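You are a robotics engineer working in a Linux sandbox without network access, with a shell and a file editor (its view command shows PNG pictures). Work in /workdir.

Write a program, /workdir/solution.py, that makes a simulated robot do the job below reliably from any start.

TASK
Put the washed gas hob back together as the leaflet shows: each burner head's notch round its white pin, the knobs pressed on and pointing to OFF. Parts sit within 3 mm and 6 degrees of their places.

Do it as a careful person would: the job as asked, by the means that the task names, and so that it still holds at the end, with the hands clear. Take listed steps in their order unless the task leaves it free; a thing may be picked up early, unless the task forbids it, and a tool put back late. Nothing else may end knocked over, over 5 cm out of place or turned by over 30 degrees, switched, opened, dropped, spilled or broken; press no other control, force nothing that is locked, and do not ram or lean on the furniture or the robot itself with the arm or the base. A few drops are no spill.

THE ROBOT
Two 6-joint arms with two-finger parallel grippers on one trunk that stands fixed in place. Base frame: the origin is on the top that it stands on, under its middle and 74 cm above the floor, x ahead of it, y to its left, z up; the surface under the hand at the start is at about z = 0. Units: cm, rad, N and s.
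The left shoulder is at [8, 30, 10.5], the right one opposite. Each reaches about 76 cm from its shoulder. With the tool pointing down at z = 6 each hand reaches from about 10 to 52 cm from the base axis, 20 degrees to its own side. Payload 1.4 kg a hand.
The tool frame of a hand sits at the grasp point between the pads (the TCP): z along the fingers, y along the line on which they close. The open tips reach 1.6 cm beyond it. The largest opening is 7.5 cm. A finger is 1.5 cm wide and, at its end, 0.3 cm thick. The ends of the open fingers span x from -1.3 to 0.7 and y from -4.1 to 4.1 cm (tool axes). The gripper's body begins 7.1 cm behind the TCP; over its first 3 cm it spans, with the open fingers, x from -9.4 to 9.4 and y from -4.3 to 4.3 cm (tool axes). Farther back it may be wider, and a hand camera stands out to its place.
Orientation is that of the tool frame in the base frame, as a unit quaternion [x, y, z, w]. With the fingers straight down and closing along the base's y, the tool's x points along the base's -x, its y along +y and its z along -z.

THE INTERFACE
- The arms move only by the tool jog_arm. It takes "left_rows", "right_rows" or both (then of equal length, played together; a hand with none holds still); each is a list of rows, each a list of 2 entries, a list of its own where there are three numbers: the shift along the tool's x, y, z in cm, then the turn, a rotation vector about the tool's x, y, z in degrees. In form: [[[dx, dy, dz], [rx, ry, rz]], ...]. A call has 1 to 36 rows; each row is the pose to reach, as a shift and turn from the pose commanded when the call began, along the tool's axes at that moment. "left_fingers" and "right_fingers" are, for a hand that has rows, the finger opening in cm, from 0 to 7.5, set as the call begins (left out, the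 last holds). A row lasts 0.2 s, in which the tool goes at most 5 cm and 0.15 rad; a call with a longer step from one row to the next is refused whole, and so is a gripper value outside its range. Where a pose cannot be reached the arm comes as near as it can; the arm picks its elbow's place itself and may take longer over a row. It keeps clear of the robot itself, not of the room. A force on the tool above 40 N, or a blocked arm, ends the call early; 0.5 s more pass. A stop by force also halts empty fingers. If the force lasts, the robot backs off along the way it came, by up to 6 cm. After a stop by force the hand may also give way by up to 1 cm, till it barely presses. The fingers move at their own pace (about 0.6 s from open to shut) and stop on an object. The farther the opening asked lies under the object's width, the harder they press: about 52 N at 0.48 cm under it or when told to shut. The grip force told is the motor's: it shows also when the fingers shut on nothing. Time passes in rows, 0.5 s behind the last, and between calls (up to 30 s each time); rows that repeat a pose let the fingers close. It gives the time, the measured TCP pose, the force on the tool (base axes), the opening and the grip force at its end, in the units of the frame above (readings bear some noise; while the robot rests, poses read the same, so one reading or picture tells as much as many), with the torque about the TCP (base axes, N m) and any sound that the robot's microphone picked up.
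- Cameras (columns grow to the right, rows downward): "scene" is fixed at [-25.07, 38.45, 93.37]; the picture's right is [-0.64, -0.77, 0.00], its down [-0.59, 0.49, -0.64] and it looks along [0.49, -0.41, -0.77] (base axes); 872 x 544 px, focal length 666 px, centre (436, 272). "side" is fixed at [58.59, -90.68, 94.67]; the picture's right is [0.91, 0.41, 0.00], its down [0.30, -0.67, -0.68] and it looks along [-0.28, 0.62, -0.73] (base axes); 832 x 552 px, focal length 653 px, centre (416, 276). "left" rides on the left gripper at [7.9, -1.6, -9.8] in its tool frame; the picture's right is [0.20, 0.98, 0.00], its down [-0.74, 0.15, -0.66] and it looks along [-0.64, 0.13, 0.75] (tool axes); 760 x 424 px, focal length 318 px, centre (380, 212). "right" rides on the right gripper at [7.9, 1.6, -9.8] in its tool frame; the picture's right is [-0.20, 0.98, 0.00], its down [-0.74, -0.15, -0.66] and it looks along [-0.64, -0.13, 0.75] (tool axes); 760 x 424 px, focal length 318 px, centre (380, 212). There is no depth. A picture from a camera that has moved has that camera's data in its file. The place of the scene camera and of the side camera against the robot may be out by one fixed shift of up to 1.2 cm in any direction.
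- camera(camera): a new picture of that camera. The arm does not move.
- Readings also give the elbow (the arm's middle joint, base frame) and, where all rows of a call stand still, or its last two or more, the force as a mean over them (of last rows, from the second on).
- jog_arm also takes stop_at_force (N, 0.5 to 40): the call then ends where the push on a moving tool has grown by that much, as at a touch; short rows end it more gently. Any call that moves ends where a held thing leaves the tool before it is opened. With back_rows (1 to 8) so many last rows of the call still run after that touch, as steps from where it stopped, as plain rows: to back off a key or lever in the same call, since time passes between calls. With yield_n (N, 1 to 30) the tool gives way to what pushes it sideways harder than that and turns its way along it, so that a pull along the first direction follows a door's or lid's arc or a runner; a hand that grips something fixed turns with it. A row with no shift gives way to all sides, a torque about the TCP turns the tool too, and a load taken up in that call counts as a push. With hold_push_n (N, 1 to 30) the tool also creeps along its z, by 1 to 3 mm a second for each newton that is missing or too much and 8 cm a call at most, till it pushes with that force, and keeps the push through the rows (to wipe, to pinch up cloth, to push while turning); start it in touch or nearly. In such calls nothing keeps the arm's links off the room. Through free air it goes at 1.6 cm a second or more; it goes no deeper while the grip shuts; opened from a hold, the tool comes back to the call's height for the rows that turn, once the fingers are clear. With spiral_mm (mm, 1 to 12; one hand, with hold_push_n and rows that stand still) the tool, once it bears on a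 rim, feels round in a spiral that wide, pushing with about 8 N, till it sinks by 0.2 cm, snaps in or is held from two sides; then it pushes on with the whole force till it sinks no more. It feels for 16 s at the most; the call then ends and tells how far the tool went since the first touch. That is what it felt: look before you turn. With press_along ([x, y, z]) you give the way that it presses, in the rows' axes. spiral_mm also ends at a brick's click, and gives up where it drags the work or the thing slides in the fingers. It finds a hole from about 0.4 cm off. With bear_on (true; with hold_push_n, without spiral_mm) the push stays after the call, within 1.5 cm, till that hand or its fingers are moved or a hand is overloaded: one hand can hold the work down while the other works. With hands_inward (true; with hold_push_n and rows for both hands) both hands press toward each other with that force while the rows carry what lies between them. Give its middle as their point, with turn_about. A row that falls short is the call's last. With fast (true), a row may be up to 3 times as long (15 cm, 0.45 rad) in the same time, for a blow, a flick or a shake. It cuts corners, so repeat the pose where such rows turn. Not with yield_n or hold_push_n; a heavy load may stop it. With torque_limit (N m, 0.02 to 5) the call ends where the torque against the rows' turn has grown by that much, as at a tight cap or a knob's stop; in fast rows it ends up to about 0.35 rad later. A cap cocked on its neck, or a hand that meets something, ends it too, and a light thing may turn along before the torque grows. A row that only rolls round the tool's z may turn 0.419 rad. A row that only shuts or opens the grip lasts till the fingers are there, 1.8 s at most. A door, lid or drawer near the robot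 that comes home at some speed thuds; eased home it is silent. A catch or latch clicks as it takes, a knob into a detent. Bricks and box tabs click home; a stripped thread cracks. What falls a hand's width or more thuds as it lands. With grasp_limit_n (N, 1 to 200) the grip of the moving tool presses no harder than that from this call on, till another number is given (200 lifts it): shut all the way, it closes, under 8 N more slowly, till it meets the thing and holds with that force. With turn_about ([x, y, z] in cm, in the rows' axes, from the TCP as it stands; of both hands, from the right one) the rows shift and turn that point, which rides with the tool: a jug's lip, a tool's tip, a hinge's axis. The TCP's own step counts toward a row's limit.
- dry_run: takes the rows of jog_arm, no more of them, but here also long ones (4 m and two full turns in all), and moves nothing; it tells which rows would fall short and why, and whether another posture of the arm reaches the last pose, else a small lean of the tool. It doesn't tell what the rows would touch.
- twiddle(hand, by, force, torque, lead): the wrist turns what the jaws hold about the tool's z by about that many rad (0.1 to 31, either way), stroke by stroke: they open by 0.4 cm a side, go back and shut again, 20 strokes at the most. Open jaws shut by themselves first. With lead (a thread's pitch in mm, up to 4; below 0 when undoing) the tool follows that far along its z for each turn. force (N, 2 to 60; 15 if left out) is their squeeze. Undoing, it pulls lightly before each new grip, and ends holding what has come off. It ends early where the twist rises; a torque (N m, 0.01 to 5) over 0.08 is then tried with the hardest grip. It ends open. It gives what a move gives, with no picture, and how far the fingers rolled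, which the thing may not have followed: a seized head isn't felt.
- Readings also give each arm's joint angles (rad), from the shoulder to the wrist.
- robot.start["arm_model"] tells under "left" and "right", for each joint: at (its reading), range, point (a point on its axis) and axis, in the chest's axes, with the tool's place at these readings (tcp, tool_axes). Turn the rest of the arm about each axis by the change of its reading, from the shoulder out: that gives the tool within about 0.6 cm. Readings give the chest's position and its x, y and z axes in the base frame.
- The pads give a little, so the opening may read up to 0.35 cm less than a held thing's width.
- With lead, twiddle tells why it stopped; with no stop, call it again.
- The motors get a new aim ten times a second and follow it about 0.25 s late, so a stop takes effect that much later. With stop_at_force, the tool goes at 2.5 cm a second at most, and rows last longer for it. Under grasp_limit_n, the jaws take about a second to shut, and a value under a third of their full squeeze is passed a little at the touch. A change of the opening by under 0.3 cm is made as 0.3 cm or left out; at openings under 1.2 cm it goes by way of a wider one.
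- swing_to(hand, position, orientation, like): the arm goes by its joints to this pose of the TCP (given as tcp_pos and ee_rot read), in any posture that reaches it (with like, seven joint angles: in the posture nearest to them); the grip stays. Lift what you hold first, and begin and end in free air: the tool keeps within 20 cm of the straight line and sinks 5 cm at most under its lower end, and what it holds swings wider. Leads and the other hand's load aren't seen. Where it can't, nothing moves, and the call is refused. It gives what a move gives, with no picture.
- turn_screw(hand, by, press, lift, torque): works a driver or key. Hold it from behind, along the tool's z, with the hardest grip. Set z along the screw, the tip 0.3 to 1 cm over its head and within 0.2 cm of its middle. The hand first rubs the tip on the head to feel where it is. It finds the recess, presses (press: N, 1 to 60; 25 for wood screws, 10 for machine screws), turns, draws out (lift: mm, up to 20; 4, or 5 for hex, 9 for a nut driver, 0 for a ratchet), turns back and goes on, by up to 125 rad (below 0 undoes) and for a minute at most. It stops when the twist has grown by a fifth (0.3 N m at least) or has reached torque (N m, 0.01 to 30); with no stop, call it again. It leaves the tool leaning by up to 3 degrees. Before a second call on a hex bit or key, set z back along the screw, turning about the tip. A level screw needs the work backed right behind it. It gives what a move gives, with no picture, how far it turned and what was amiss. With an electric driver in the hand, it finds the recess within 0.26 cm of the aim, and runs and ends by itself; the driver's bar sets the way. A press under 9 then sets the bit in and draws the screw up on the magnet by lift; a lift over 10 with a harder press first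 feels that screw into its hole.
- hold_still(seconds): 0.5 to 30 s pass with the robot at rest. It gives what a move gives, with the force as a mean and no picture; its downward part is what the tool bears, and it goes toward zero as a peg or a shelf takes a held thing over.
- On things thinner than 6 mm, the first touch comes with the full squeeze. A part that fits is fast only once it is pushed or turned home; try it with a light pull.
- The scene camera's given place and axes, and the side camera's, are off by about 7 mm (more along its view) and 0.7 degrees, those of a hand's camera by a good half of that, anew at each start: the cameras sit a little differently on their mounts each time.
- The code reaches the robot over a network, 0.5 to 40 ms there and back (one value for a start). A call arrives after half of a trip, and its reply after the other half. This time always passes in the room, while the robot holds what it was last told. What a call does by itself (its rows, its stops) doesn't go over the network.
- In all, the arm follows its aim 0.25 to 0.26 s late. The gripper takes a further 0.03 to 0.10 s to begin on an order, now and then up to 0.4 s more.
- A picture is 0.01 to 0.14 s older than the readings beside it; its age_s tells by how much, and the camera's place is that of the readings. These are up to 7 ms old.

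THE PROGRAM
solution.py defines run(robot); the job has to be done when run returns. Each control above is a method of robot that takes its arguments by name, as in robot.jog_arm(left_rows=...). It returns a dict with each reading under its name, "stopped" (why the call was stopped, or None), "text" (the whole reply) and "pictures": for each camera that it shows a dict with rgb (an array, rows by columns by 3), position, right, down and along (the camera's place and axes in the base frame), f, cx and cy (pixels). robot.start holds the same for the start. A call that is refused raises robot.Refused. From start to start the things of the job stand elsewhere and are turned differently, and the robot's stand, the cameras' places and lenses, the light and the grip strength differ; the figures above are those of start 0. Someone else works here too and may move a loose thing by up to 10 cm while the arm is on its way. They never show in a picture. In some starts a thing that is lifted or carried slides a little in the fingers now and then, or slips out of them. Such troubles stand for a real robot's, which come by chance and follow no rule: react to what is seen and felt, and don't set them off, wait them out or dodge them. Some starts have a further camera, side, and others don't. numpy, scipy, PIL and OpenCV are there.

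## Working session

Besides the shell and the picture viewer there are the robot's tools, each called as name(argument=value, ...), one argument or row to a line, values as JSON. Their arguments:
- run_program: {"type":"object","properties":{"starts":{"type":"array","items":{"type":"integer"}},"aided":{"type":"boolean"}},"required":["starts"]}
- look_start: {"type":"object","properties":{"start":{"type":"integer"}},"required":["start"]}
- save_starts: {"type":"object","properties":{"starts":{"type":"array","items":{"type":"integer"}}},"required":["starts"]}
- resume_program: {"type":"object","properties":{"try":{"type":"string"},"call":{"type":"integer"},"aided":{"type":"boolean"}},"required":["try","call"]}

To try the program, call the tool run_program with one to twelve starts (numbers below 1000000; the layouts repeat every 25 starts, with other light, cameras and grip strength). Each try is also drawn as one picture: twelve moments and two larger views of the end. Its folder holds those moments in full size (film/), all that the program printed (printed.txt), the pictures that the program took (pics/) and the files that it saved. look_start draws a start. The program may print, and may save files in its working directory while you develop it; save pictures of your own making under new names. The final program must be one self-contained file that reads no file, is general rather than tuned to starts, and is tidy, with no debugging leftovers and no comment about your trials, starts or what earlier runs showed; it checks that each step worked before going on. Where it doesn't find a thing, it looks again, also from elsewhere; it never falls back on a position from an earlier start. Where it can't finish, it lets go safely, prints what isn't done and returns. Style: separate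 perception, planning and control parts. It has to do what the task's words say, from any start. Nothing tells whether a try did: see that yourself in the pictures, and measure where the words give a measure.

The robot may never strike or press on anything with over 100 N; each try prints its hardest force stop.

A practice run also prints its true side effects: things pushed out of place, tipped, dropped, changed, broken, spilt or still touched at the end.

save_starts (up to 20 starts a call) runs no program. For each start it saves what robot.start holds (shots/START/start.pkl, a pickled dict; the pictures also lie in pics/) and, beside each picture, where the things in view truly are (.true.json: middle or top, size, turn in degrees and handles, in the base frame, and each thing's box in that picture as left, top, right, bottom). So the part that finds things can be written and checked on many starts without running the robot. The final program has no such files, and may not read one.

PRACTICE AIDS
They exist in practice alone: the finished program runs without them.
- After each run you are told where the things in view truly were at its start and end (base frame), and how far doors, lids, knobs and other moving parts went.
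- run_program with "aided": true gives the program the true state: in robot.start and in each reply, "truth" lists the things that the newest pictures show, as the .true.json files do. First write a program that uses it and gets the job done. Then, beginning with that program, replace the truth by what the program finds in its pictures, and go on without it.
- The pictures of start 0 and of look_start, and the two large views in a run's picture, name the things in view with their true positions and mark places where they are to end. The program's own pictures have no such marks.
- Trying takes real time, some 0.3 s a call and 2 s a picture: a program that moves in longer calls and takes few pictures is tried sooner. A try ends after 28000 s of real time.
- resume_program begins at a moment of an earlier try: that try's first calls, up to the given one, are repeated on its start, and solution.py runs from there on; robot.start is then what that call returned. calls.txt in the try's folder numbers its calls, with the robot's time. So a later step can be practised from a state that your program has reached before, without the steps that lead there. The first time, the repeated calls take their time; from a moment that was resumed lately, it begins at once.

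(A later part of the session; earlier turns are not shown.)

```bash
cd /workdir/dev; cat p1_geom.py p2_models.py
```

```text
import contextlib
import copy
import functools
import itertools

import cv2
import numpy as np
from scipy.linalg import block_diag
from scipy.sparse.csgraph import dijkstra
from scipy.spatial import ConvexHull
from scipy.spatial.transform import Rotation

# ======================================================================================
# Geometry: poses are 4x4 matrices, lengths are in cm
# ======================================================================================

UP = np.array([0.0, 0.0, 1.0])
rad = np.radians


def pose(position=(0, 0, 0), rotation=None):
    T = np.eye(4)
    T[:3, 3] = position
    if rotation is not None:
        T[:3, :3] = rotation
    return T


def turn(vector):
    return cv2.Rodrigues(np.asarray(vector, float))[0]


def turn_vector(R):
    return Rotation.from_matrix(R[:3, :3]).as_rotvec()


def flat(x, y, z=0.0, yaw=0.0):
    """An upright pose."""
    return pose((x, y, z), turn((0, 0, yaw)))


def inv(T):
    return pose(-T[:3, :3].T @ T[:3, 3], T[:3, :3].T)


def apply(T, points):
    return np.asarray(points, float) @ T[:3, :3].T + T[:3, 3]


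def shifted(T, shift):
    return pose(T[:3, 3] + shift, T[:3, :3])


def yaw_of(T):
    return np.arctan2(T[1, 0] - T[0, 1], T[0, 0] + T[1, 1])


def tilt_of(T):
    return np.arccos(np.clip(T[2, 2], -1, 1))


def wrap(angle, period=2 * np.pi):
    return (angle + period / 2) % period - period / 2


def norm(v):
    return np.linalg.norm(v, axis=-1)


def unit(v):
    return v / (norm(v)[..., None] + 1e-12)


def twist(T):
    return np.r_[T[:3, 3], turn_vector(T)]


def from_twist(v):
    return pose(v[:3], turn(v[3:]))


class Tube:
    """An upright cylinder, hollow if it has an inner radius."""

    def __init__(self, radius, z0, z1, inner=0.0, at=(0.0, 0.0)):
        self.radius, self.z0, self.z1, self.inner, self.at = radius, z0, z1, inner, np.array(at, float)
        self.bounds = np.r_[self.at - radius, z0], np.r_[self.at + radius, z1]

    def entry(self, origin, rays, shrink):
        """Ray parameter at which each ray enters the solid (inf where it misses)."""
        o, d = origin[:2] - self.at, rays[:, :2]
        a, b = (d * d).sum(1) + 1e-12, d @ o

        def span(r):
            square = b * b - a * (o @ o - r * r)
            root = np.sqrt(np.maximum(square, 0))
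            return (-b - root) / a, (-b + root) / a, square > 0

        dz = np.where(np.abs(rays[:, 2]) < 1e-9, 1e-9, rays[:, 2])
        ta, tb = (self.z0 + shrink - origin[2]) / dz, (self.z1 - shrink - origin[2]) / dz
        near, far, hit = span(self.radius - shrink)
        near = np.maximum(np.maximum(near, np.minimum(ta, tb)), 0)
        far = np.minimum(far, np.maximum(ta, tb))
        if self.inner:
            near_in, far_in, hit_in = span(self.inner + shrink)
            near = np.where(hit_in & (near >= near_in) & (near < far_in), far_in, near)
        return np.where(hit & (near < far), near, np.inf)

    def distance(self, points):
        r, z = norm(points[..., :2] - self.at), points[..., 2]
        across = np.maximum(r - self.radius, self.inner - r) if self.inner else r - self.radius
        along = np.maximum(z - self.z1, self.z0 - z)
        return np.where((across > 0) & (along > 0), np.hypot(across, along), np.maximum(across, along))


class Rod:
    """Everything within a radius of a line segment."""

    def __init__(self, a, b, radius):
        self.a, self.span, self.radius = np.asarray(a, float), np.subtract(b, a), radius
        self.bounds = np.minimum(a, b) - radius, np.maximum(a, b) + radius

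    def entry(self, origin, rays, shrink):
        """Where each ray passes closest to the rod's axis, if it goes through the rod."""
        squares, offset = (rays * rays).sum(1), self.a - origin

        def across(v):
            return v - rays * ((rays @ v) / squares)[:, None]

        a, b = across(offset), across(self.span)
        s = np.clip(-(a * b).sum(1) / ((b * b).sum(1) + 1e-9), 0, 1)[:, None]
        t = ((offset + s * self.span) * rays).sum(1) / squares
        return np.where((norm(a + s * b) < self.radius - shrink) & (t > 0), t, np.inf)

    def distance(self, points):
        s = np.clip((points - self.a) @ self.span / (self.span @ self.span + 1e-9), 0, 1)
        return norm(points - self.a - s[..., None] * self.span) - self.radius


class Block:
    """The convex hull of some corners."""

    def __init__(self, corners):
        self.corners = np.asarray(corners, float)
        self.planes = np.unique(ConvexHull(self.corners).equations.round(5), axis=0)
        self.bounds = self.corners.min(0), self.corners.max(0)

    @classmethod
    def box(cls, xs, ys, zs, T=np.eye(4)):
        return cls(apply(T, [(x, y, z) for x in xs for y in ys for z in zs]))

    def entry(self, origin, rays, shrink):
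        rate = rays @ self.planes[:, :3].T
        rate = np.where(np.abs(rate) < 1e-9, 1e-9, rate)
        t = -(self.planes[:, :3] @ origin + self.planes[:, 3] + shrink) / rate
        near = np.maximum(np.where(rate < 0, t, -np.inf).max(1), 0)
        far = np.where(rate > 0, t, np.inf).min(1)
        return np.where(near < far, near, np.inf)

    def distance(self, points):
        return (points @ self.planes[:, :3].T + self.planes[:, 3]).max(-1)


class Shape:
    """A rigid thing: the solids it is made of and samples of the edges that show in a picture.

    Each sample has a point, a tangent, a direction towards its brighter side (or zero) and a tag.
    """

    def __init__(self, solids=(), dark=False):
        self.dark = dark
        self.solids, self.limbs, self.tags = list(solids), [], []
        self.samples = np.zeros((0, 10))

    def _tag(self, tag):
        if tag not in self.tags:
            self.tags.append(tag)
        return self.tags.index(tag)

    def numbers(self, tags):
        return [i for i, tag in enumerate(self.tags) if tag in tags]

    def _add(self, points, tangents, bright, tag):
        rows = np.c_[points, tangents, bright, np.full(len(points), self._tag(tag))]
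        self.samples = np.r_[self.samples, rows]

    def circle(self, radius, z, count, at=(0, 0), bright=0, tag="outline", gap=0.0):
        """bright: +1 if brighter outside, -1 if inside; gap: half the angle left out round +x."""
        a = gap + (np.arange(count) + 0.5) / count * 2 * (np.pi - gap)
        out = np.c_[np.cos(a), np.sin(a), 0 * a]
        self._add(radius * out + (*at, z), np.cross(UP, out), bright * out, tag)

    def line(self, a, b, count, bright=(0, 0, 0), tag="outline", T=np.eye(4)):
        a, b = apply(T, [a, b])
        s = (np.arange(count)[:, None] + 0.5) / count
        self._add(a + s * (b - a), np.tile(unit(b - a), (count, 1)), np.tile(T[:3, :3] @ bright, (count, 1)), tag)

    def limb(self, radius, z0, z1, count, at=(0, 0), bright=0, tag="outline"):
        """The two lines along which an upright cylinder turns away from the viewer."""
        self.limbs.append((radius, z0, z1, count, np.array(at, float), bright, self._tag(tag)))

    def spigot(self, radius, length):
        """A peg underneath. From above it is in the shade, so its edges count only from below or edge-on."""
        self.solids.append(Tube(radius, 0, length))
        self.circle(radius, 0, 20, tag="spigot")
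        self.limb(radius, 0, length, 3, tag="spigot")

    def edges(self, eye):
        rows = [self.samples]
        for radius, z0, z1, count, at, bright, tag in self.limbs:
            d = eye[:2] - at
            z = z0 + (np.arange(count) + 0.5) / count * (z1 - z0)
            for sign in (-1, 1):
                a = np.arctan2(d[1], d[0]) + sign * np.arccos(min(1.0, radius / (norm(d) + 1e-9)))
                out = np.array([np.cos(a), np.sin(a), 0])
                row = np.tile(np.r_[at + radius * out[:2], 0, UP, bright * out, tag], (count, 1))
                row[:, 2] = z
                rows.append(row)
        rows = np.concatenate(rows)
        return rows[(eye[2] < 0.25 * norm(eye)) | ~np.isin(rows[:, 9], self.numbers(["spigot"]))]

    def entry(self, T, origin, rays, shrink=0.03):
        origin, rays = apply(inv(T), origin), rays @ T[:3, :3]
        return np.min([solid.entry(origin, rays, shrink) for solid in self.solids], axis=0)

    def distance(self, T, points):
        """From each point to the shape; beyond a hand's width it is only a lower bound."""
        points = apply(inv(T), points)
        low, high = np.min([s.bounds[0] for s in self.solids], 0), np.max([s.bounds[1] for s in self.solids], 0)
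        distance = np.maximum(low - points, points - high).max(-1)
        near = distance < 9
        if near.any():
            distance[near] = np.min([solid.distance(points[near]) for solid in self.solids], axis=0)
        return distance


# ======================================================================================
# What the things look like
# ======================================================================================
# The hob's frame lies in the middle of its top, x towards the back (where OFF is), y to the left.
# A part's frame lies under its middle; x is a head's notch, a knob's mark or a support's prong.

HOB_TOP = 5.0
HOB_HALF = (12.35, 18.85)
BURNERS = {"large": (3.59, 9.5), "small": (3.59, -9.5)}
SPINDLES = [(-8.715, 6.0), (-8.715, -6.0)]
DOTS = [(x + dx, y + dy, r) for x, y in SPINDLES for dx, dy, r in ((0.21, 2.87, 0.42), (-2.135, 1.93, 0.236))]
TABLE_FRONT, WALL_AT = -39.0, 35.6
FLANGE, FLANGE_TOP = 3.05, 0.44
CUP_TOP = 2.33
RING_TOP = 1.79
SPINDLE_TOP = 1.4
HEAD_BOTTOM, HEAD_TOP = 1.17, 2.57
CAP_BOTTOM, CAP_RIM = 0.645, 1.31
KNOB_BASE, KNOB_TOP = 1.28, 2.91
FINGER_TIP = 1.27
FINGER_LEVELS = [(FINGER_TIP, -0.52, 0.66, 0, 0.26), (-1.425, -2.62, 0.68, 0, 0.745), (-5.3, -6.49, 0.7, 0.36, 2.353)]


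def hob_shape():
    shape, (hx, hy), z = Shape(), HOB_HALF, -0.16
    shape.solids.append(Block.box((-hx, hx), (-hy, hy), (-HOB_TOP, z)))
    for s in (1, -1):
        shape.line((s * hx, 0.5 - hy, z), (s * hx, hy - 0.5, z), 36, tag="rounded")
        shape.line((0.5 - hx, s * hy, z), (hx - 0.5, s * hy, z), 24, tag="rounded")
    for at, outer, inner, pin in ((BURNERS["large"], 1.944, 1.43, 2.48), (BURNERS["small"], 1.345, 0.827, 1.88)):
        pin = (at[0] - pin, at[1])
        shape.solids += [Tube(FLANGE, 0, FLANGE_TOP, at=at), Tube(outer, 0, CUP_TOP, inner, at), Tube(0.246, 0, 2.9, at=pin)]
        shape.circle(FLANGE, 0, 36, at, tag="flange")
        shape.circle(FLANGE, FLANGE_TOP, 36, at, tag="flange")
        shape.circle(outer, CUP_TOP, 28, at, tag="cup")
        shape.circle(inner, CUP_TOP, 28, at, bright=1, tag="cup")
        shape.limb(outer, FLANGE_TOP, CUP_TOP, 5, at, tag="cup")
        shape.limb(0.246, FLANGE_TOP, 2.8, 6, pin, tag="pin")
    for at in SPINDLES:
        shape.solids.append(Tube(0.29, 0, SPINDLE_TOP - 0.12, at=at))
        shape.limb(0.29, 0.1, SPINDLE_TOP - 0.2, 7, at, 1, "spindle")
        shape.circle(0.29, 0, 8, at, 1, "spindle")
    for x, y, radius in DOTS:
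        shape.circle(radius, 0.01, 14, (x, y), 1, "dot")
    return shape


def ring_shape():
    shape = Shape(dark=True)
    shape.solids += [Tube(5.82, 0, RING_TOP, 5.56), Tube(5.92, 0, 0.05, 3.16), Tube(5.7, 0, 0.28, 3.16)]
    shape.circle(5.92, 0, 64)
    shape.circle(3.16, 0, 56)
    shape.circle(3.16, 0.28, 56)
    shape.circle(5.82, RING_TOP, 64, tag="rim")
    shape.circle(5.56, RING_TOP, 96, bright=1, tag="lip")
    shape.circle(5.465, 0.28, 48, bright=-1, tag="floor")
    shape.limb(5.874, 0.2, 1.6, 3)
    return shape


def support_shape():
    shape = Shape(dark=True)
    inner, outer, hoop, post, end, tip, half, under, top = 6.085, 6.9, 1.1, 6.185, 6.86, 2.02, 0.38, 4.985, 6.07
    shape.solids.append(Tube(outer, 0.03, hoop, inner))
    for radius in (inner, outer):
        for z in (0.03, hoop):
            shape.circle(radius, z, 56)
    for k in range(4):
        T = flat(0, 0, 0, k * np.pi / 2)
        shape.solids += [Block.box((tip, end), (-half, half), (under, top), T),
                         Block.box((post, end), (-half, half), (0.03, top), T)]
        for y in (-half, half):
            for a, b, count in (((tip, top), (end, top), 7), ((tip, under), (post, under), 6), ((tip, under), (tip, top), 1),
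                                ((end, hoop), (end, top), 6), ((post, hoop), (post, under), 6)):
                shape.line((a[0], y, a[1]), (b[0], y, b[1]), count, tag="prong", T=T)
        for x, z in ((tip, under), (tip, top), (end, top)):
            shape.line((x, -half, z), (x, half, z), 1, tag="prong", T=T)
    return shape


def knob_shape():
    shape = Shape(dark=True)
    length, half, ridge, mark = 1.615, 0.565, 2.79, (0.174, 1.469, 0.164)
    shape.solids += [Tube(1.79, 0, 0.2), Tube(1.69, 0, KNOB_BASE),
                     Block.box((-length, length), (-half, half), (KNOB_BASE, ridge))]
    shape.circle(1.79, 0, 40)
    shape.circle(1.69, KNOB_BASE, 40)
    shape.limb(1.71, 0.1, KNOB_BASE, 4)
    for s in (1, -1):
        shape.line((0.2 - length, s * half, ridge), (length - 0.2, s * half, ridge), 10, tag="bar")
        shape.line((s * length, 0.15 - half, ridge), (s * length, half - 0.15, ridge), 3, tag="bar")
        for y in (0.445, -0.445):
            shape.line((s * 1.635, y, 1.9), (s * 1.635, y, ridge), 4, tag="bar")
        shape.line((mark[0], s * mark[2], KNOB_TOP), (mark[1], s * mark[2], KNOB_TOP), 6, (0, -s, 0), "mark")
        shape.line((mark[s < 0], -mark[2], KNOB_TOP), (mark[s < 0], mark[2], KNOB_TOP), 2, (s, 0, 0), "mark")
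    return shape


def cap_shape(radius, spigot):
    shape = Shape(dark=True)
    shape.solids.append(Tube(radius, CAP_BOTTOM, CAP_RIM))
    shape.spigot(spigot, CAP_BOTTOM)
    shape.circle(radius, CAP_BOTTOM, 56, tag="skirt")
    shape.circle(radius, CAP_RIM, 56, tag="rim")
    shape.limb(radius, CAP_BOTTOM, CAP_RIM, 2)
    return shape


def head_shape(radius, recess, spigot, notch, first_slot):
    shape, floor = Shape(), 1.66
    shape.slots = np.linspace(first_slot, 2 * np.pi - first_slot, 19)
    shape.solids += [Tube(radius, HEAD_BOTTOM, HEAD_TOP, recess), Tube(radius, HEAD_BOTTOM, floor)]
    shape.spigot(spigot, HEAD_BOTTOM)
    shape.circle(radius, HEAD_BOTTOM, 40, gap=notch)
    shape.limb(radius, HEAD_BOTTOM, HEAD_TOP, 4)
    shape.circle(recess, HEAD_TOP, 28, tag="recess")
    shape.circle(0.487, 1.8, 14, bright=1, tag="dot")
    for a in (shape.slots[1:] + shape.slots[:-1]) / 2:
        shape.line((radius, -0.15, HEAD_TOP), (radius, 0.15, HEAD_TOP), 2, T=flat(0, 0, 0, a))
    for s in (1, -1):
        for a in shape.slots:
            T = flat(0, 0, 0, a)
            shape.line((radius - 0.3, s * 0.08, HEAD_TOP), (radius - 0.05, s * 0.08, HEAD_TOP), 1, (0, s, 0), "slot", T)
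            shape.line((radius, s * 0.08, HEAD_TOP - 0.55), (radius, s * 0.08, HEAD_TOP - 0.2), 1, (0, s, 0), "slot", T)
        shape.line((radius - 0.85, 0, HEAD_TOP), (radius - 0.05, 0, HEAD_TOP), 4, tag="notch", T=flat(0, 0, 0, s * notch))
    shape.line((radius - 0.9, -0.3, HEAD_TOP), (radius - 0.9, 0.3, HEAD_TOP), 4, tag="notch")
    return shape


def finger_shape(sign):
    """One finger of a shut gripper, in the tool's frame."""
    shape = Shape(dark=True)
    levels = [np.array([(x, sign * y, z) for x in (back, front) for y in (inner, outer)])
              for z, back, front, inner, outer in FINGER_LEVELS]
    for lower, upper in zip(levels, levels[1:]):
        shape.solids.append(Block(np.r_[lower, upper]))
        for a, b in zip(lower, upper):
            shape.line(a, b, 12)
    for i, j in ((0, 1), (2, 3), (0, 2), (1, 3)):
        shape.line(levels[0][i], levels[0][j], 2)
    shape.solids.append(Block.box((-8, 0.85), (sign * 0.2, sign * 2.5), (-9, -5.2)))
    return shape


class Kind:
    """A kind of thing. `period` is the turn after which it is the same again (0 if it is round).

    `circles` are what it is first spotted by: (radius, z of the near half, z of the far half, bright side).
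    `face` is a circle (radius, z) on its top, where its colour is read.
    `topples` are the tilts, in degrees, at which it may come to lie after a fall.
    """

    def __init__(self, name, shape, height, period, weight, circles, face, topples=()):
        self.name, self.family, self.shape, self.weight = name, name.split()[-1], shape, weight
        self.radius, self.height, self.period, self.circles, self.face = circles[0][0], height, period, circles, face
        self.topples, self.waist = topples, np.mean(circles[0][1:3]) * UP

    def lying(self, R):
        """The pose in which it is turned by R and touches the ground, with its waist above the origin."""
        return pose((*-(R @ self.waist)[:2], -(self.shape.samples[:, :3] @ R[2]).min()), R)


def head_kind(size, weight, radius, recess, *details):
    return Kind(size + " burner head", head_shape(radius, recess, *details), HEAD_TOP, 2 * np.pi, weight,
                [(radius, HEAD_BOTTOM, HEAD_TOP, 1), (recess, HEAD_TOP, HEAD_TOP, 1)], (recess + 0.4, HEAD_TOP), (37, 90, 180))


def cap_kind(size, weight, radius, spigot):
    return Kind(size + " burner cap", cap_shape(radius, spigot), 1.5, 0, weight,
                [(radius, CAP_BOTTOM - 0.2, CAP_RIM, 1)], (radius - 0.6, CAP_RIM), (90, 180))


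FINGERS = {sign: finger_shape(sign) for sign in (1, -1)}
PALM = Shape([Block.box((-9, 0.8), (-6.5, 6.5), (-12, -6.5))])
MAST = Shape([Tube(5.0, 0, 5), Rod((0, 0, 5), (-1, 0, 10), 3.6), Rod((-1, 0, 8), (-16, 0, 57), 2.2),
              Rod((-16, 0, 57), (-15, 0, 70), 2.4), Rod((-13, -4, 69), (-13, 4, 69), 4.8)])
LEAFLET, BACKDROP = (Shape([Block([(x, y, z) for y in ends for x, z in ((12.5, -5), (36, -5), (36, 22), (29, 22))])])
                     for ends in ((-31, 29), (-150, 150)))
WALL = Shape([Block.box((WALL_AT, 60), (-150, 150), (-5, 90)), Block.box((WALL_AT - 2.3, 60), (-150, 150), (9, 13))])
HOB = Kind("hob", hob_shape(), CUP_TOP, 2 * np.pi, 0, [(FLANGE, 0, FLANGE_TOP, 1)], (2.5, FLANGE_TOP))
RING = Kind("spill ring", ring_shape(), RING_TOP, 0, 1.1, [(5.9, 0, 1.7, 1), (3.16, 0.28, 0, -1)], (4.5, 0.28))
SUPPORT = Kind("pan support", support_shape(), 6.15, np.pi / 2, 4.7, [(6.9, 0, 1.1, 1), (6.1, 1.1, 0, -1)], (6.5, 0.6))
KNOB = Kind("knob", knob_shape(), KNOB_TOP, 2 * np.pi, 0.2, [(1.75, 0, KNOB_BASE, 1)], (1.2, KNOB_BASE), (92, 127, 180))
HEADS = {"large": head_kind("large", 1.2, 2.9, 1.638, 1.35, rad(11.9), rad(28.9)),
         "small": head_kind("small", 0.7, 2.3, 1.035, 0.75, rad(17.25), rad(33.7))}
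CAPS = {"large": cap_kind("large", 1.6, 2.9, 1.5), "small": cap_kind("small", 0.9, 2.3, 0.9)}
ROUND_TAGS = ("outline", "rim", "skirt", "lip", "floor", "recess", "dot", "spigot")
TURNED_TAGS = ("prong", "bar", "mark", "slot", "notch")
TOPPLED = rad(25)
KINDS = [RING, *HEADS.values(), *CAPS.values(), SUPPORT, KNOB]
```

```bash
cd /workdir/dev; cat p3_fit.py p4_kin.py
```

```text
# ======================================================================================
# Perception: fitting shapes to pictures
# ======================================================================================

SHARP = 11  # pixels to the cm from which fine details, such as a head's notch and slots, can be told apart


class View:
    """One picture. Poses called `seen` are in its camera's frame (right, down, along)."""

    BORDER = 90

    def __init__(self, picture):
        self.owner, self.wobble = None, np.r_[[0.02] * 3, [rad(0.03)] * 3]
        self.rgb = np.ascontiguousarray(picture["rgb"], np.uint8)
        self.grey = self.rgb[..., 1:3].mean(2, dtype=np.float32)
        self.f = float(picture["f"])
        self.centre = np.array([picture["cx"], picture["cy"]], float) - 0.5
        axes = np.c_[picture["right"], picture["down"], picture["along"]]
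        self.told = pose(picture["position"], Rotation.from_matrix(axes).as_matrix())
        self.size = np.array(self.grey.shape[::-1])
        self.blockers, self.layers = [], {}

    def place(self, errors):
        """The camera's pose, given the errors of its owner."""
        return self.told @ from_twist(errors) if len(errors) else self.told

    def pinned(self, camera):
        """The same view, with its camera's pose taken as known."""
        view = View.__new__(View)
        view.__dict__.update(self.__dict__, owner=None, told=camera, wobble=np.full(6, 1e-4))
        return view

    def pixels(self, points):
        return self.f * points[..., :2] / np.maximum(points[..., 2:], 1e-3) + self.centre

    def rays(self, pixels):
        return np.c_[(pixels - self.centre) / self.f, np.ones(len(pixels))]

    def inside(self, pixels, margin=2):
        return np.all((pixels > margin) & (pixels < self.size - 1 - margin), axis=-1)

    def read(self, pixels, image=None):
        grid = np.asarray(pixels, np.float32).reshape(len(pixels), -1, 2)
        image = self.grey if image is None else image
        values = cv2.remap(image, grid, None, cv2.INTER_LINEAR, borderMode=cv2.BORDER_REPLICATE)
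        return values.reshape(pixels.shape[:-1] + image.shape[2:]).astype(np.float32)

    def layer(self, sector):
        """Where edges lie that get brighter towards one of 16 directions; from 16 on, of either sign. It has a border."""
        if sector not in self.layers:
            smooth, level = cv2.GaussianBlur(self.grey, (0, 0), 1.0), cv2.blur(self.grey, (9, 9)) + 30
            gx, gy = (cv2.Sobel(smooth, cv2.CV_32F, *d, ksize=3) / (4 * level) for d in ((1, 0), (0, 1)))
            size = np.hypot(gx, gy) + 1e-6
            facing = (gx * np.cos(sector * np.pi / 8) + gy * np.sin(sector * np.pi / 8)) / size
            layer = (np.abs(facing) if sector >= 16 else np.maximum(facing, 0)) ** 8 * np.minimum(size / 0.12, 1)
            layer = cv2.dilate(layer.astype(np.float32), cv2.getStructuringElement(cv2.MORPH_ELLIPSE, (5, 5)))
            self.layers[sector] = np.pad((255 * cv2.GaussianBlur(layer, (0, 0), 1.25)).astype(np.uint8), self.BORDER)
        return self.layers[sector]

    def in_sight(self, points, others=()):
        """Which of these points are in the picture and hidden by nothing that is known."""
        clear = (points[:, 2] > 1) & self.inside(self.pixels(points))
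        for shape, seen in list(self.blockers) + list(others):
            if clear.any():
                clear[clear] = shape.entry(seen, np.zeros(3), points[clear]) > 0.999
        return clear


class Edges:
    """The edge samples of a shape that a view should show.

    Of a dark shape only the outline counts, and from close by its "rim", "spigot" and an inner wall's "lip" and "floor".
    From close by, a "rounded" edge counts only as an outline, and a "skirt" may be brighter than its own shadow.
    """

    def __init__(self, view, shape, seen, others=(), tags=None):
        rows = shape.edges(inv(seen)[:3, 3])
        index = np.arange(len(rows))
        if tags is not None:
            index = index[np.isin(rows[:, 9], shape.numbers(tags))]
        points = apply(seen, rows[index, :3])
        index = index[shape.entry(seen, np.zeros(3), points) > 0.999]
        self.view, self.shape = view, shape
        self._take(rows, index, seen)
        if len(index):
            covered = [np.isfinite(shape.entry(seen, np.zeros(3), view.rays(self.at + s * self.normal), 0.0))
                       for s in (-2.0, 2.0)]
            outward = covered[0].astype(int) - covered[1]
            sharp = view.f >= SHARP * apply(seen, self.points)[:, 2]
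            if shape.dark:
                sign = np.where(self.sign == 0, outward, self.sign)
                bright = sign * self.turned * ~(sharp & self.tagged("skirt"))
                rows[index, 6:9] = bright[:, None] * np.cross(rows[index, 3:6], self.sight)
                facing = (unit(self.points[:, :2]) * self.sight[:, :2]).sum(1)
                wall = sharp & (facing > 0.1) & ((facing < 0.55) | self.tagged("floor"))
                index = index[np.where(self.tagged("lip", "floor"), wall, (sign != 0) | sharp & self.tagged("rim", "spigot"))]
            else:
                index = index[(outward != 0) | ~(sharp & self.tagged("rounded"))]
            self._take(rows, index, seen)
        self.total = len(index)
        points = apply(seen, self.points)
        clear = view.in_sight(points, others)
        for s in (-2.5, 2.5):
            beside = view.rays(self.at + s * self.normal) * points[:, 2:]
            clear &= view.in_sight(beside, others)
        self._take(rows, index[clear], seen)

    def _take(self, rows, index, seen):
        self.index, self.points, self.tag = index, rows[index, :3], rows[index, 9].astype(int)
        tangents, bright = rows[index, 3:6], rows[index, 6:9]
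        self.at = self.project(seen)
        along = unit(self.view.pixels(apply(seen, self.points + 0.01 * tangents)) - self.at)
        self.normal = np.c_[along[:, 1], -along[:, 0]]
        self.sight = unit(self.points - inv(seen)[:3, 3])

        def side(direction):
            moved = self.view.pixels(apply(seen, self.points + 0.01 * direction)) - self.at
            return np.sign((moved * self.normal).sum(1).round(6))

        self.sign, self.turned = side(bright), side(np.cross(tangents, self.sight))

    def tagged(self, *tags):
        return np.isin(self.tag, self.shape.numbers(tags))

    def project(self, seen):
        return self.view.pixels(apply(seen, self.points))

    def measure(self, reach):
        """Finds for each sample the likeliest edge within `reach` pixels along its normal."""
        count = len(self.at)
        self.found, self.strength = self.at.copy(), np.zeros(count)
        if not count:
            return self
        steps = np.arange(-reach - 1.5, reach + 1.6, 0.5)
        tangent = np.c_[-self.normal[:, 1], self.normal[:, 0]]
        line = self.at[:, None] + steps[:, None] * self.normal[:, None]
        profile = sum(self.view.read(line + s * tangent[:, None]) for s in (-1.2, -0.4, 0.4, 1.2)) / 4
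        low, high, steps = profile[:, :-4], profile[:, 4:], steps[2:-2]
        slope = (high - low + profile[:, 3:-1] - profile[:, 1:-3]) / 2
        level = (high + low).mean(1, keepdims=True) / 2 + 30
        slope = np.where(self.sign[:, None] == 0, np.abs(slope), slope * self.sign[:, None]) / level
        left, mid, right = slope[:, :-2], slope[:, 1:-1], slope[:, 2:]
        peak = (mid >= left) & (mid > right) & (mid > 0.02)
        merit = peak * np.sqrt(np.abs(mid)) * np.exp(-0.5 * (steps[1:-1] / reach) ** 2)
        row, best = np.arange(count), merit.argmax(1)
        a, b, c = left[row, best], mid[row, best], right[row, best]
        offset = steps[1:-1][best] + 0.25 * np.clip((a - c) / (a - 2 * b + c - 1e-9), -1, 1)
        self.found = self.at + offset[:, None] * self.normal
        self.strength = peak[row, best] * np.clip(b / 0.12, 0, 1)
        return self

    def misfit(self, seen):
        return ((self.project(seen) - self.found) * self.normal).sum(1)

    def agreement(self, tolerance=1.0):
        """Per sample, from 0 to 1: how well an edge lies where it should."""
        error = ((self.at - self.found) * self.normal).sum(1)
        return self.strength * np.exp(-0.5 * (error / tolerance) ** 2)


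class Target:
    """A shape in a view, whose pose there is a function of the unknowns of a fit."""

    def __init__(self, view, shape, seen, others=None, tags=None):
        self.view, self.shape, self.seen, self.tags = view, shape, seen, tags
        self.others = others or (lambda x: ())

    def edges(self, x):
        return Edges(self.view, self.shape, self.seen(x), self.others(x), self.tags)


class Fit:
    """Adjusts unknowns, each zero give or take its `spread`, till the targets' edges lie on the pictures'."""

    NOISE = 0.7

    def __init__(self, targets, spread, start=None, reaches=(6, 4, 3, 2, 2)):
        prior = np.diag(1 / np.asarray(spread, float) ** 2)
        x = np.zeros(len(prior)) if start is None else np.array(start, float)
        info = prior
        for reach in reaches:
            edges = [target.edges(x).measure(reach) for target in targets]
            for scale in (reach / 2, reach / 3, reach / 4):
                info, pull = prior.copy(), prior @ x
                for target, e in zip(targets, edges):
                    error = e.misfit(target.seen(x))
                    slopes = np.array([e.misfit(target.seen(x + h)) - error for h in 1e-4 * np.eye(len(x))]) / 1e-4
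                    weight = e.strength / (1 + (error / scale) ** 2) ** 2 / max(self.NOISE, reach / 3) ** 2
                    info += (slopes * weight) @ slopes.T
                    pull += (slopes * weight) @ error
                x = x - np.linalg.solve(info, pull)
        self.x, self.covariance = x, np.linalg.inv(info)
        self.edges = [target.edges(x).measure(2) for target in targets]
        agreement = np.concatenate([e.agreement() for e in self.edges])
        self.count = len(agreement)
        self.shown = self.count / max(1, sum(e.total for e in self.edges))
        faint = np.concatenate([e.shape.dark & (e.sign == 0) for e in self.edges])
        self.score = agreement.sum() / (np.where(faint, agreement, 1).sum() + 3)

    def merit(self):
        return self.score - 0.002 * self.x @ self.x


def best_shift(edges, reach):
    """The shift in the picture, of up to `reach` pixels, that lays the most samples on edges like theirs.

    Gives the shift and the share of the samples that it lays well.
    """
    view, reach = edges[0].view, min(int(reach), View.BORDER)
    at, normal, sign = (np.concatenate([getattr(e, name) for e in edges]) for name in ("at", "normal", "sign"))
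    heading = np.arctan2(normal[:, 1], normal[:, 0]) + np.pi * (sign < 0)
    sectors = np.round(heading / (np.pi / 8)).astype(int) % np.where(sign == 0, 8, 16) + 16 * (sign == 0)
    v, u = np.mgrid[-reach:reach + 1, -reach:reach + 1]
    total = np.zeros(u.shape, np.float32)
    for sector, (left, top) in zip(sectors, np.round(at).astype(int) + View.BORDER - reach):
        total += view.layer(sector)[top:top + len(u), left:left + len(u)]
    best = (total * (1 - 0.15 * (u * u + v * v) / reach ** 2)).argmax()
    return np.array([u.flat[best], v.flat[best]], float), total.flat[best] / 255 / (len(at) + 3)


# ======================================================================================
# The arms' kinematics
# ======================================================================================

DOWN = np.diag([-1.0, 1.0, -1.0])


def turns(axis, angles):
    """Rotation matrices about a coordinate axis, one for each angle."""
    angles = np.asarray(angles, float)
    i, j = (axis + 1) % 3, (axis + 2) % 3
    R = np.zeros(angles.shape + (3, 3))
    R[..., axis, axis] = 1
    R[..., i, i] = R[..., j, j] = np.cos(angles)
    R[..., j, i] = np.sin(angles)
    R[..., i, j] = -R[..., j, i]
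    return R


def poses(positions, rotations):
    T = np.zeros(np.broadcast_shapes(positions.shape[:-1], rotations.shape[:-2]) + (4, 4))
    T[..., :3, :3], T[..., :3, 3], T[..., 3, 3] = rotations, positions, 1
    return T


def tool_axes(heading, lean):
    """The fingers point down and lean towards `heading`; the camera is on the other side."""
    return turns(2, heading) @ turns(1, -np.asarray(lean)) @ DOWN


def carried(T, spheres):
    """Where spheres (x, y, z, radius) in the tool's frame are, for each tool pose."""
    return T[..., None, :3, 3] + spheres[:, :3] @ np.swapaxes(T[..., :3, :3], -1, -2)


def link_spheres(links):
    """Places and radii of spheres at the middle and the end of each link."""
    return (np.stack([a + s * (b - a) for a, b, _ in links for s in (0.5, 1)], -2),
            np.repeat([radius for *_, radius in links], 2))


class Arm:
    """Joints, in this order: azimuth, shoulder, elbow, wrist pitch, wrist yaw, roll. All methods take arrays."""

    SHOULDER, UPPER, FORE, WRIST, HAND = (2.0, 0, 10.5), (0, 0, 26.4), (24.5, 0, 6.0), (7.4, 0, 0), (4.4, 0, 16.63)
    TOOL = np.array([[0.0, 0, 1], [0, 1, 0], [-1, 0, 0]])
    HAND_RODS = [((-2, 0, -12), (9, 0, -12.5), 3.6), ((-4, -4, -8.5), (-4, 4, -8.5), 4.5),
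                 ((-2.5, 4, -5), (0, 3.9, 0), 2.2), ((-2.5, -4, -5), (0, -3.9, 0), 2.2)]
    STIFFNESS = np.array([8000, 8000, 8000, 1000, 1000, 1000])  # N cm per rad
    USUAL_ERRORS = np.r_[rad([0, 0.9, 0.3, 0, 0, 0]), 0.4, 0, -0.2, rad([0, -1.0])]
    ERROR_SPREADS = np.r_[rad([0.6, 0.7, 0.8, 3, 2.5, 2.5]), 1.0, 0.8, 0.4, rad([0.4, 0.7])]
    READINGS = [0, 1, 3, 4, 5, 6]
    ZERO = np.array([0, 0, np.pi / 2, 0, np.pi / 2, 0])

    # The robot doesn't let these spheres on the right hand into these rods. The left arm is the mirror image.
    FINGER_GUARDS = np.array([(0.1, 0, 1, 1.3), (-1.5, -0.9, -2.3, 3), (-7.3, 0.7, -6.8, 3.1), (-0.2, 1.3, -5.3, 2)])
    SIDE_GUARDS = np.array([(-4.7, 5.9, -10.4, 0.2), (-8.9, 3.4, -5.5, 0.9), (-7.3, 1.5, -9.6, 3.2)])
    PALM_GUARDS = np.array([(10.5, 0, -10.3, -0.2), (8.5, 1.8, -11.3, 2.1), (-5, 1, -12, 5)])
    TURRET_RODS = [Rod((1.4, -2, 10.5), (3.2, 0.2, 9.4), 3.3), Rod((2.6, 0.3, 10.7), (1, 0.3, 12.5), 3.6)]
    UPPER_ROD = Rod((0.7, -0.8, 3.2), (-4.1, 0.3, 23), 3.6)
    FOOT_ROD, COLUMN_ROD = Rod((0, -7.2, 3.6), (0, 7.2, 3.6), 4), Rod((0, 0, 0), (0, 0, 9.6), 5.7)
    MAST_RODS = [Rod((1.5, 0, 1.9), (-1.1, 0, 7.4), 3.9), Rod((1.4, 0, 4.6), (-8.1, 0, 33.4), 1.6)]

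    def __init__(self, start, side):
        model = start["arm_model"][side]
        self.base = np.r_[np.add(model["point"][0], start["chest position"])[:2].round(1), 0]
        self.offsets, self.stand, self.ideal = np.zeros(6), np.eye(3), self
        mirror = np.sign(model["axis"][0][2])
        self.signs = np.array([mirror, 1, 1, 1, -mirror, mirror])
        ends = (np.array(model["range"])[self.READINGS].T - self.ZERO) * self.signs
        self.low, self.high = ends.min(0), ends.max(0)

    def erring(self, errors):
        """The arm as it truly is, given the errors of its six joints, of its place and of how upright it stands."""
        arm = copy.copy(self)
        arm.offsets, arm.base, arm.stand = errors[:6], self.base + errors[6:9], turn((*errors[9:], 0))
        return arm

    def joints(self, reading):
        return (np.array(reading)[self.READINGS] - self.ZERO) * self.signs

    def reading(self, q):
        return np.insert(q * self.signs + self.ZERO, 2, 0.0)

    def chain(self, q):
        """The tool's pose, the joints' places from shoulder to wrist, and the axes of the wrist's link."""
        q = np.asarray(q, float) + self.offsets
        R = self.stand @ turns(2, q[..., 0])
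        places = [self.base + R @ self.SHOULDER]
        for i, link in ((1, self.UPPER), (2, self.FORE), (3, self.WRIST)):
            R = R @ turns(1, q[..., i])
            places.append(places[-1] + R @ link)
        axes = R @ turns(2, q[..., 4]) @ turns(0, q[..., 5]) @ self.TOOL
        return poses(places[-1] + axes @ self.HAND, axes), places, R

    def tool(self, q):
        return self.chain(q)[0]

    def effort(self, q, point, lift):
        """How far beyond q the joints must be sent for a point in the tool's frame to bear an upright force."""
        heights = (self.tool(q[..., None, :] + 1e-4 * np.eye(7, 6)) @ (*point, 1))[..., 2]
        return np.asarray(lift)[..., None] * (heights[..., :6] - heights[..., 6:]) / 1e-4 / self.STIFFNESS

    def bend(self, out, up):
        """Shoulder and elbow that put the forearm's end so far from the shoulder, and the stretch then left."""
        upper, fore, span = self.UPPER[2], np.hypot(self.FORE[0], self.FORE[2]), np.hypot(out, up)
        bend = np.arccos(np.clip((span ** 2 - upper ** 2 - fore ** 2) / (2 * upper * fore), -1, 1))
        shoulder = np.arctan2(out, up) - np.arctan2(fore * np.sin(bend), upper + fore * np.cos(bend))
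        return shoulder, bend - np.arctan2(self.FORE[0], self.FORE[2]), upper + fore - span

    def solve(self, T):
        """The joints for tool poses, and by how many cm the arm could still stretch (below 0: out of reach)."""
        wrist = (T[..., :3, 3] - T[..., :3, :3] @ self.HAND - self.base) @ self.stand
        azimuth = np.arctan2(wrist[..., 1], wrist[..., 0])
        local = turns(2, -azimuth) @ self.stand.T @ T[..., :3, :3] @ self.TOOL.T
        pitch = wrap(np.arctan2(-local[..., 2, 0], local[..., 0, 0]) - np.pi / 2) + np.pi / 2
        yaw = np.arcsin(np.clip(local[..., 1, 0], -1, 1))
        roll = np.arctan2(-local[..., 1, 2], local[..., 1, 1])
        shoulder, elbow, stretch = self.bend(norm(wrist[..., :2]) - self.WRIST[0] * np.cos(pitch) - self.SHOULDER[0],
                                             wrist[..., 2] + self.WRIST[0] * np.sin(pitch) - self.SHOULDER[2])
        return np.stack([azimuth, shoulder, elbow, pitch - shoulder - elbow, yaw, roll], -1) - self.offsets, stretch

    def room(self, q):
        """How far the joints are from the nearest end of a range."""
        return np.minimum(q - self.low, self.high - q).min(-1)

    def links(self, q):
        """The arm down to the gripper's body, as rods: (one end, other end, radius)."""
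        T, (shoulder, elbow, fore, wrist), axes = self.chain(q)
        bend = elbow + turns(2, q[..., 0]) @ turns(1, q[..., 1] + q[..., 2]) @ (3.0, 0, 5.0)
        palm = T[..., :3, 3] + T[..., :3, :3] @ (-4.4, 0, -11.5)
        return [(shoulder, elbow, 3.9), (elbow, bend, 5.0), (bend, fore, 3.9), (fore, wrist, 4.6),
                (wrist, wrist + axes @ (0, 0, 5.5), 3.9), (wrist, palm, 4.8)]

    def leeway(self, q, opening, load):
        """How far the hand and its load, given as spheres, stay from where the robot is in its own way."""
        arm, mirror = self.ideal, (1, -np.sign(self.base[1]), 1)
        paired = np.r_[self.FINGER_GUARDS + (0, opening / 2, 0, 0), self.SIDE_GUARDS]
        spheres = np.r_[paired, paired * (1, -1, 1, 1), self.PALM_GUARDS * (*mirror, 1), load - (0, 0, 0, 1)]
        T, (shoulder, *_), _ = arm.chain(q)
        hand, turret = carried(T, spheres), turns(2, q[..., 0])
        near = [rod.distance((hand - arm.base) @ turret * mirror) for rod in self.TURRET_RODS]
        near.append(self.UPPER_ROD.distance((hand - shoulder[..., None, :]) @ turret @ turns(1, q[..., 1]) * mirror))
        links, radii = link_spheres(arm.links(q)[2:])
        points, other = np.concatenate([hand, links], -2), arm.base * (1, -1, 1)
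        fixed = [rod.distance(points) for rod in self.MAST_RODS] + [self.COLUMN_ROD.distance(points - other)]
        fixed += [self.FOOT_ROD.distance(points - base) for base in (arm.base, other)]
        return np.minimum((np.min(near, axis=0) - spheres[:, 3]).min(-1),
                          (np.min(fixed, axis=0) - np.r_[spheres[:, 3], radii + 0.5]).min(-1))

    def body(self, q, whole=True):
        """The arm as it hides things and stands in the way; if not whole, then only up to the elbow."""
        rods = [(self.base + 3 * UP, self.base + 9 * UP, 4.8)] + self.links(q)
        rods += [(*apply(self.tool(q), ends), radius) for *ends, radius in self.HAND_RODS]
        plate = Block.box((-3.9, 3.9), (-10.2, 10.2), (0, 0.6), pose(self.base))
        return Shape([plate] + [Rod(*rod) for rod in (rods if whole else rods[:2])])
```

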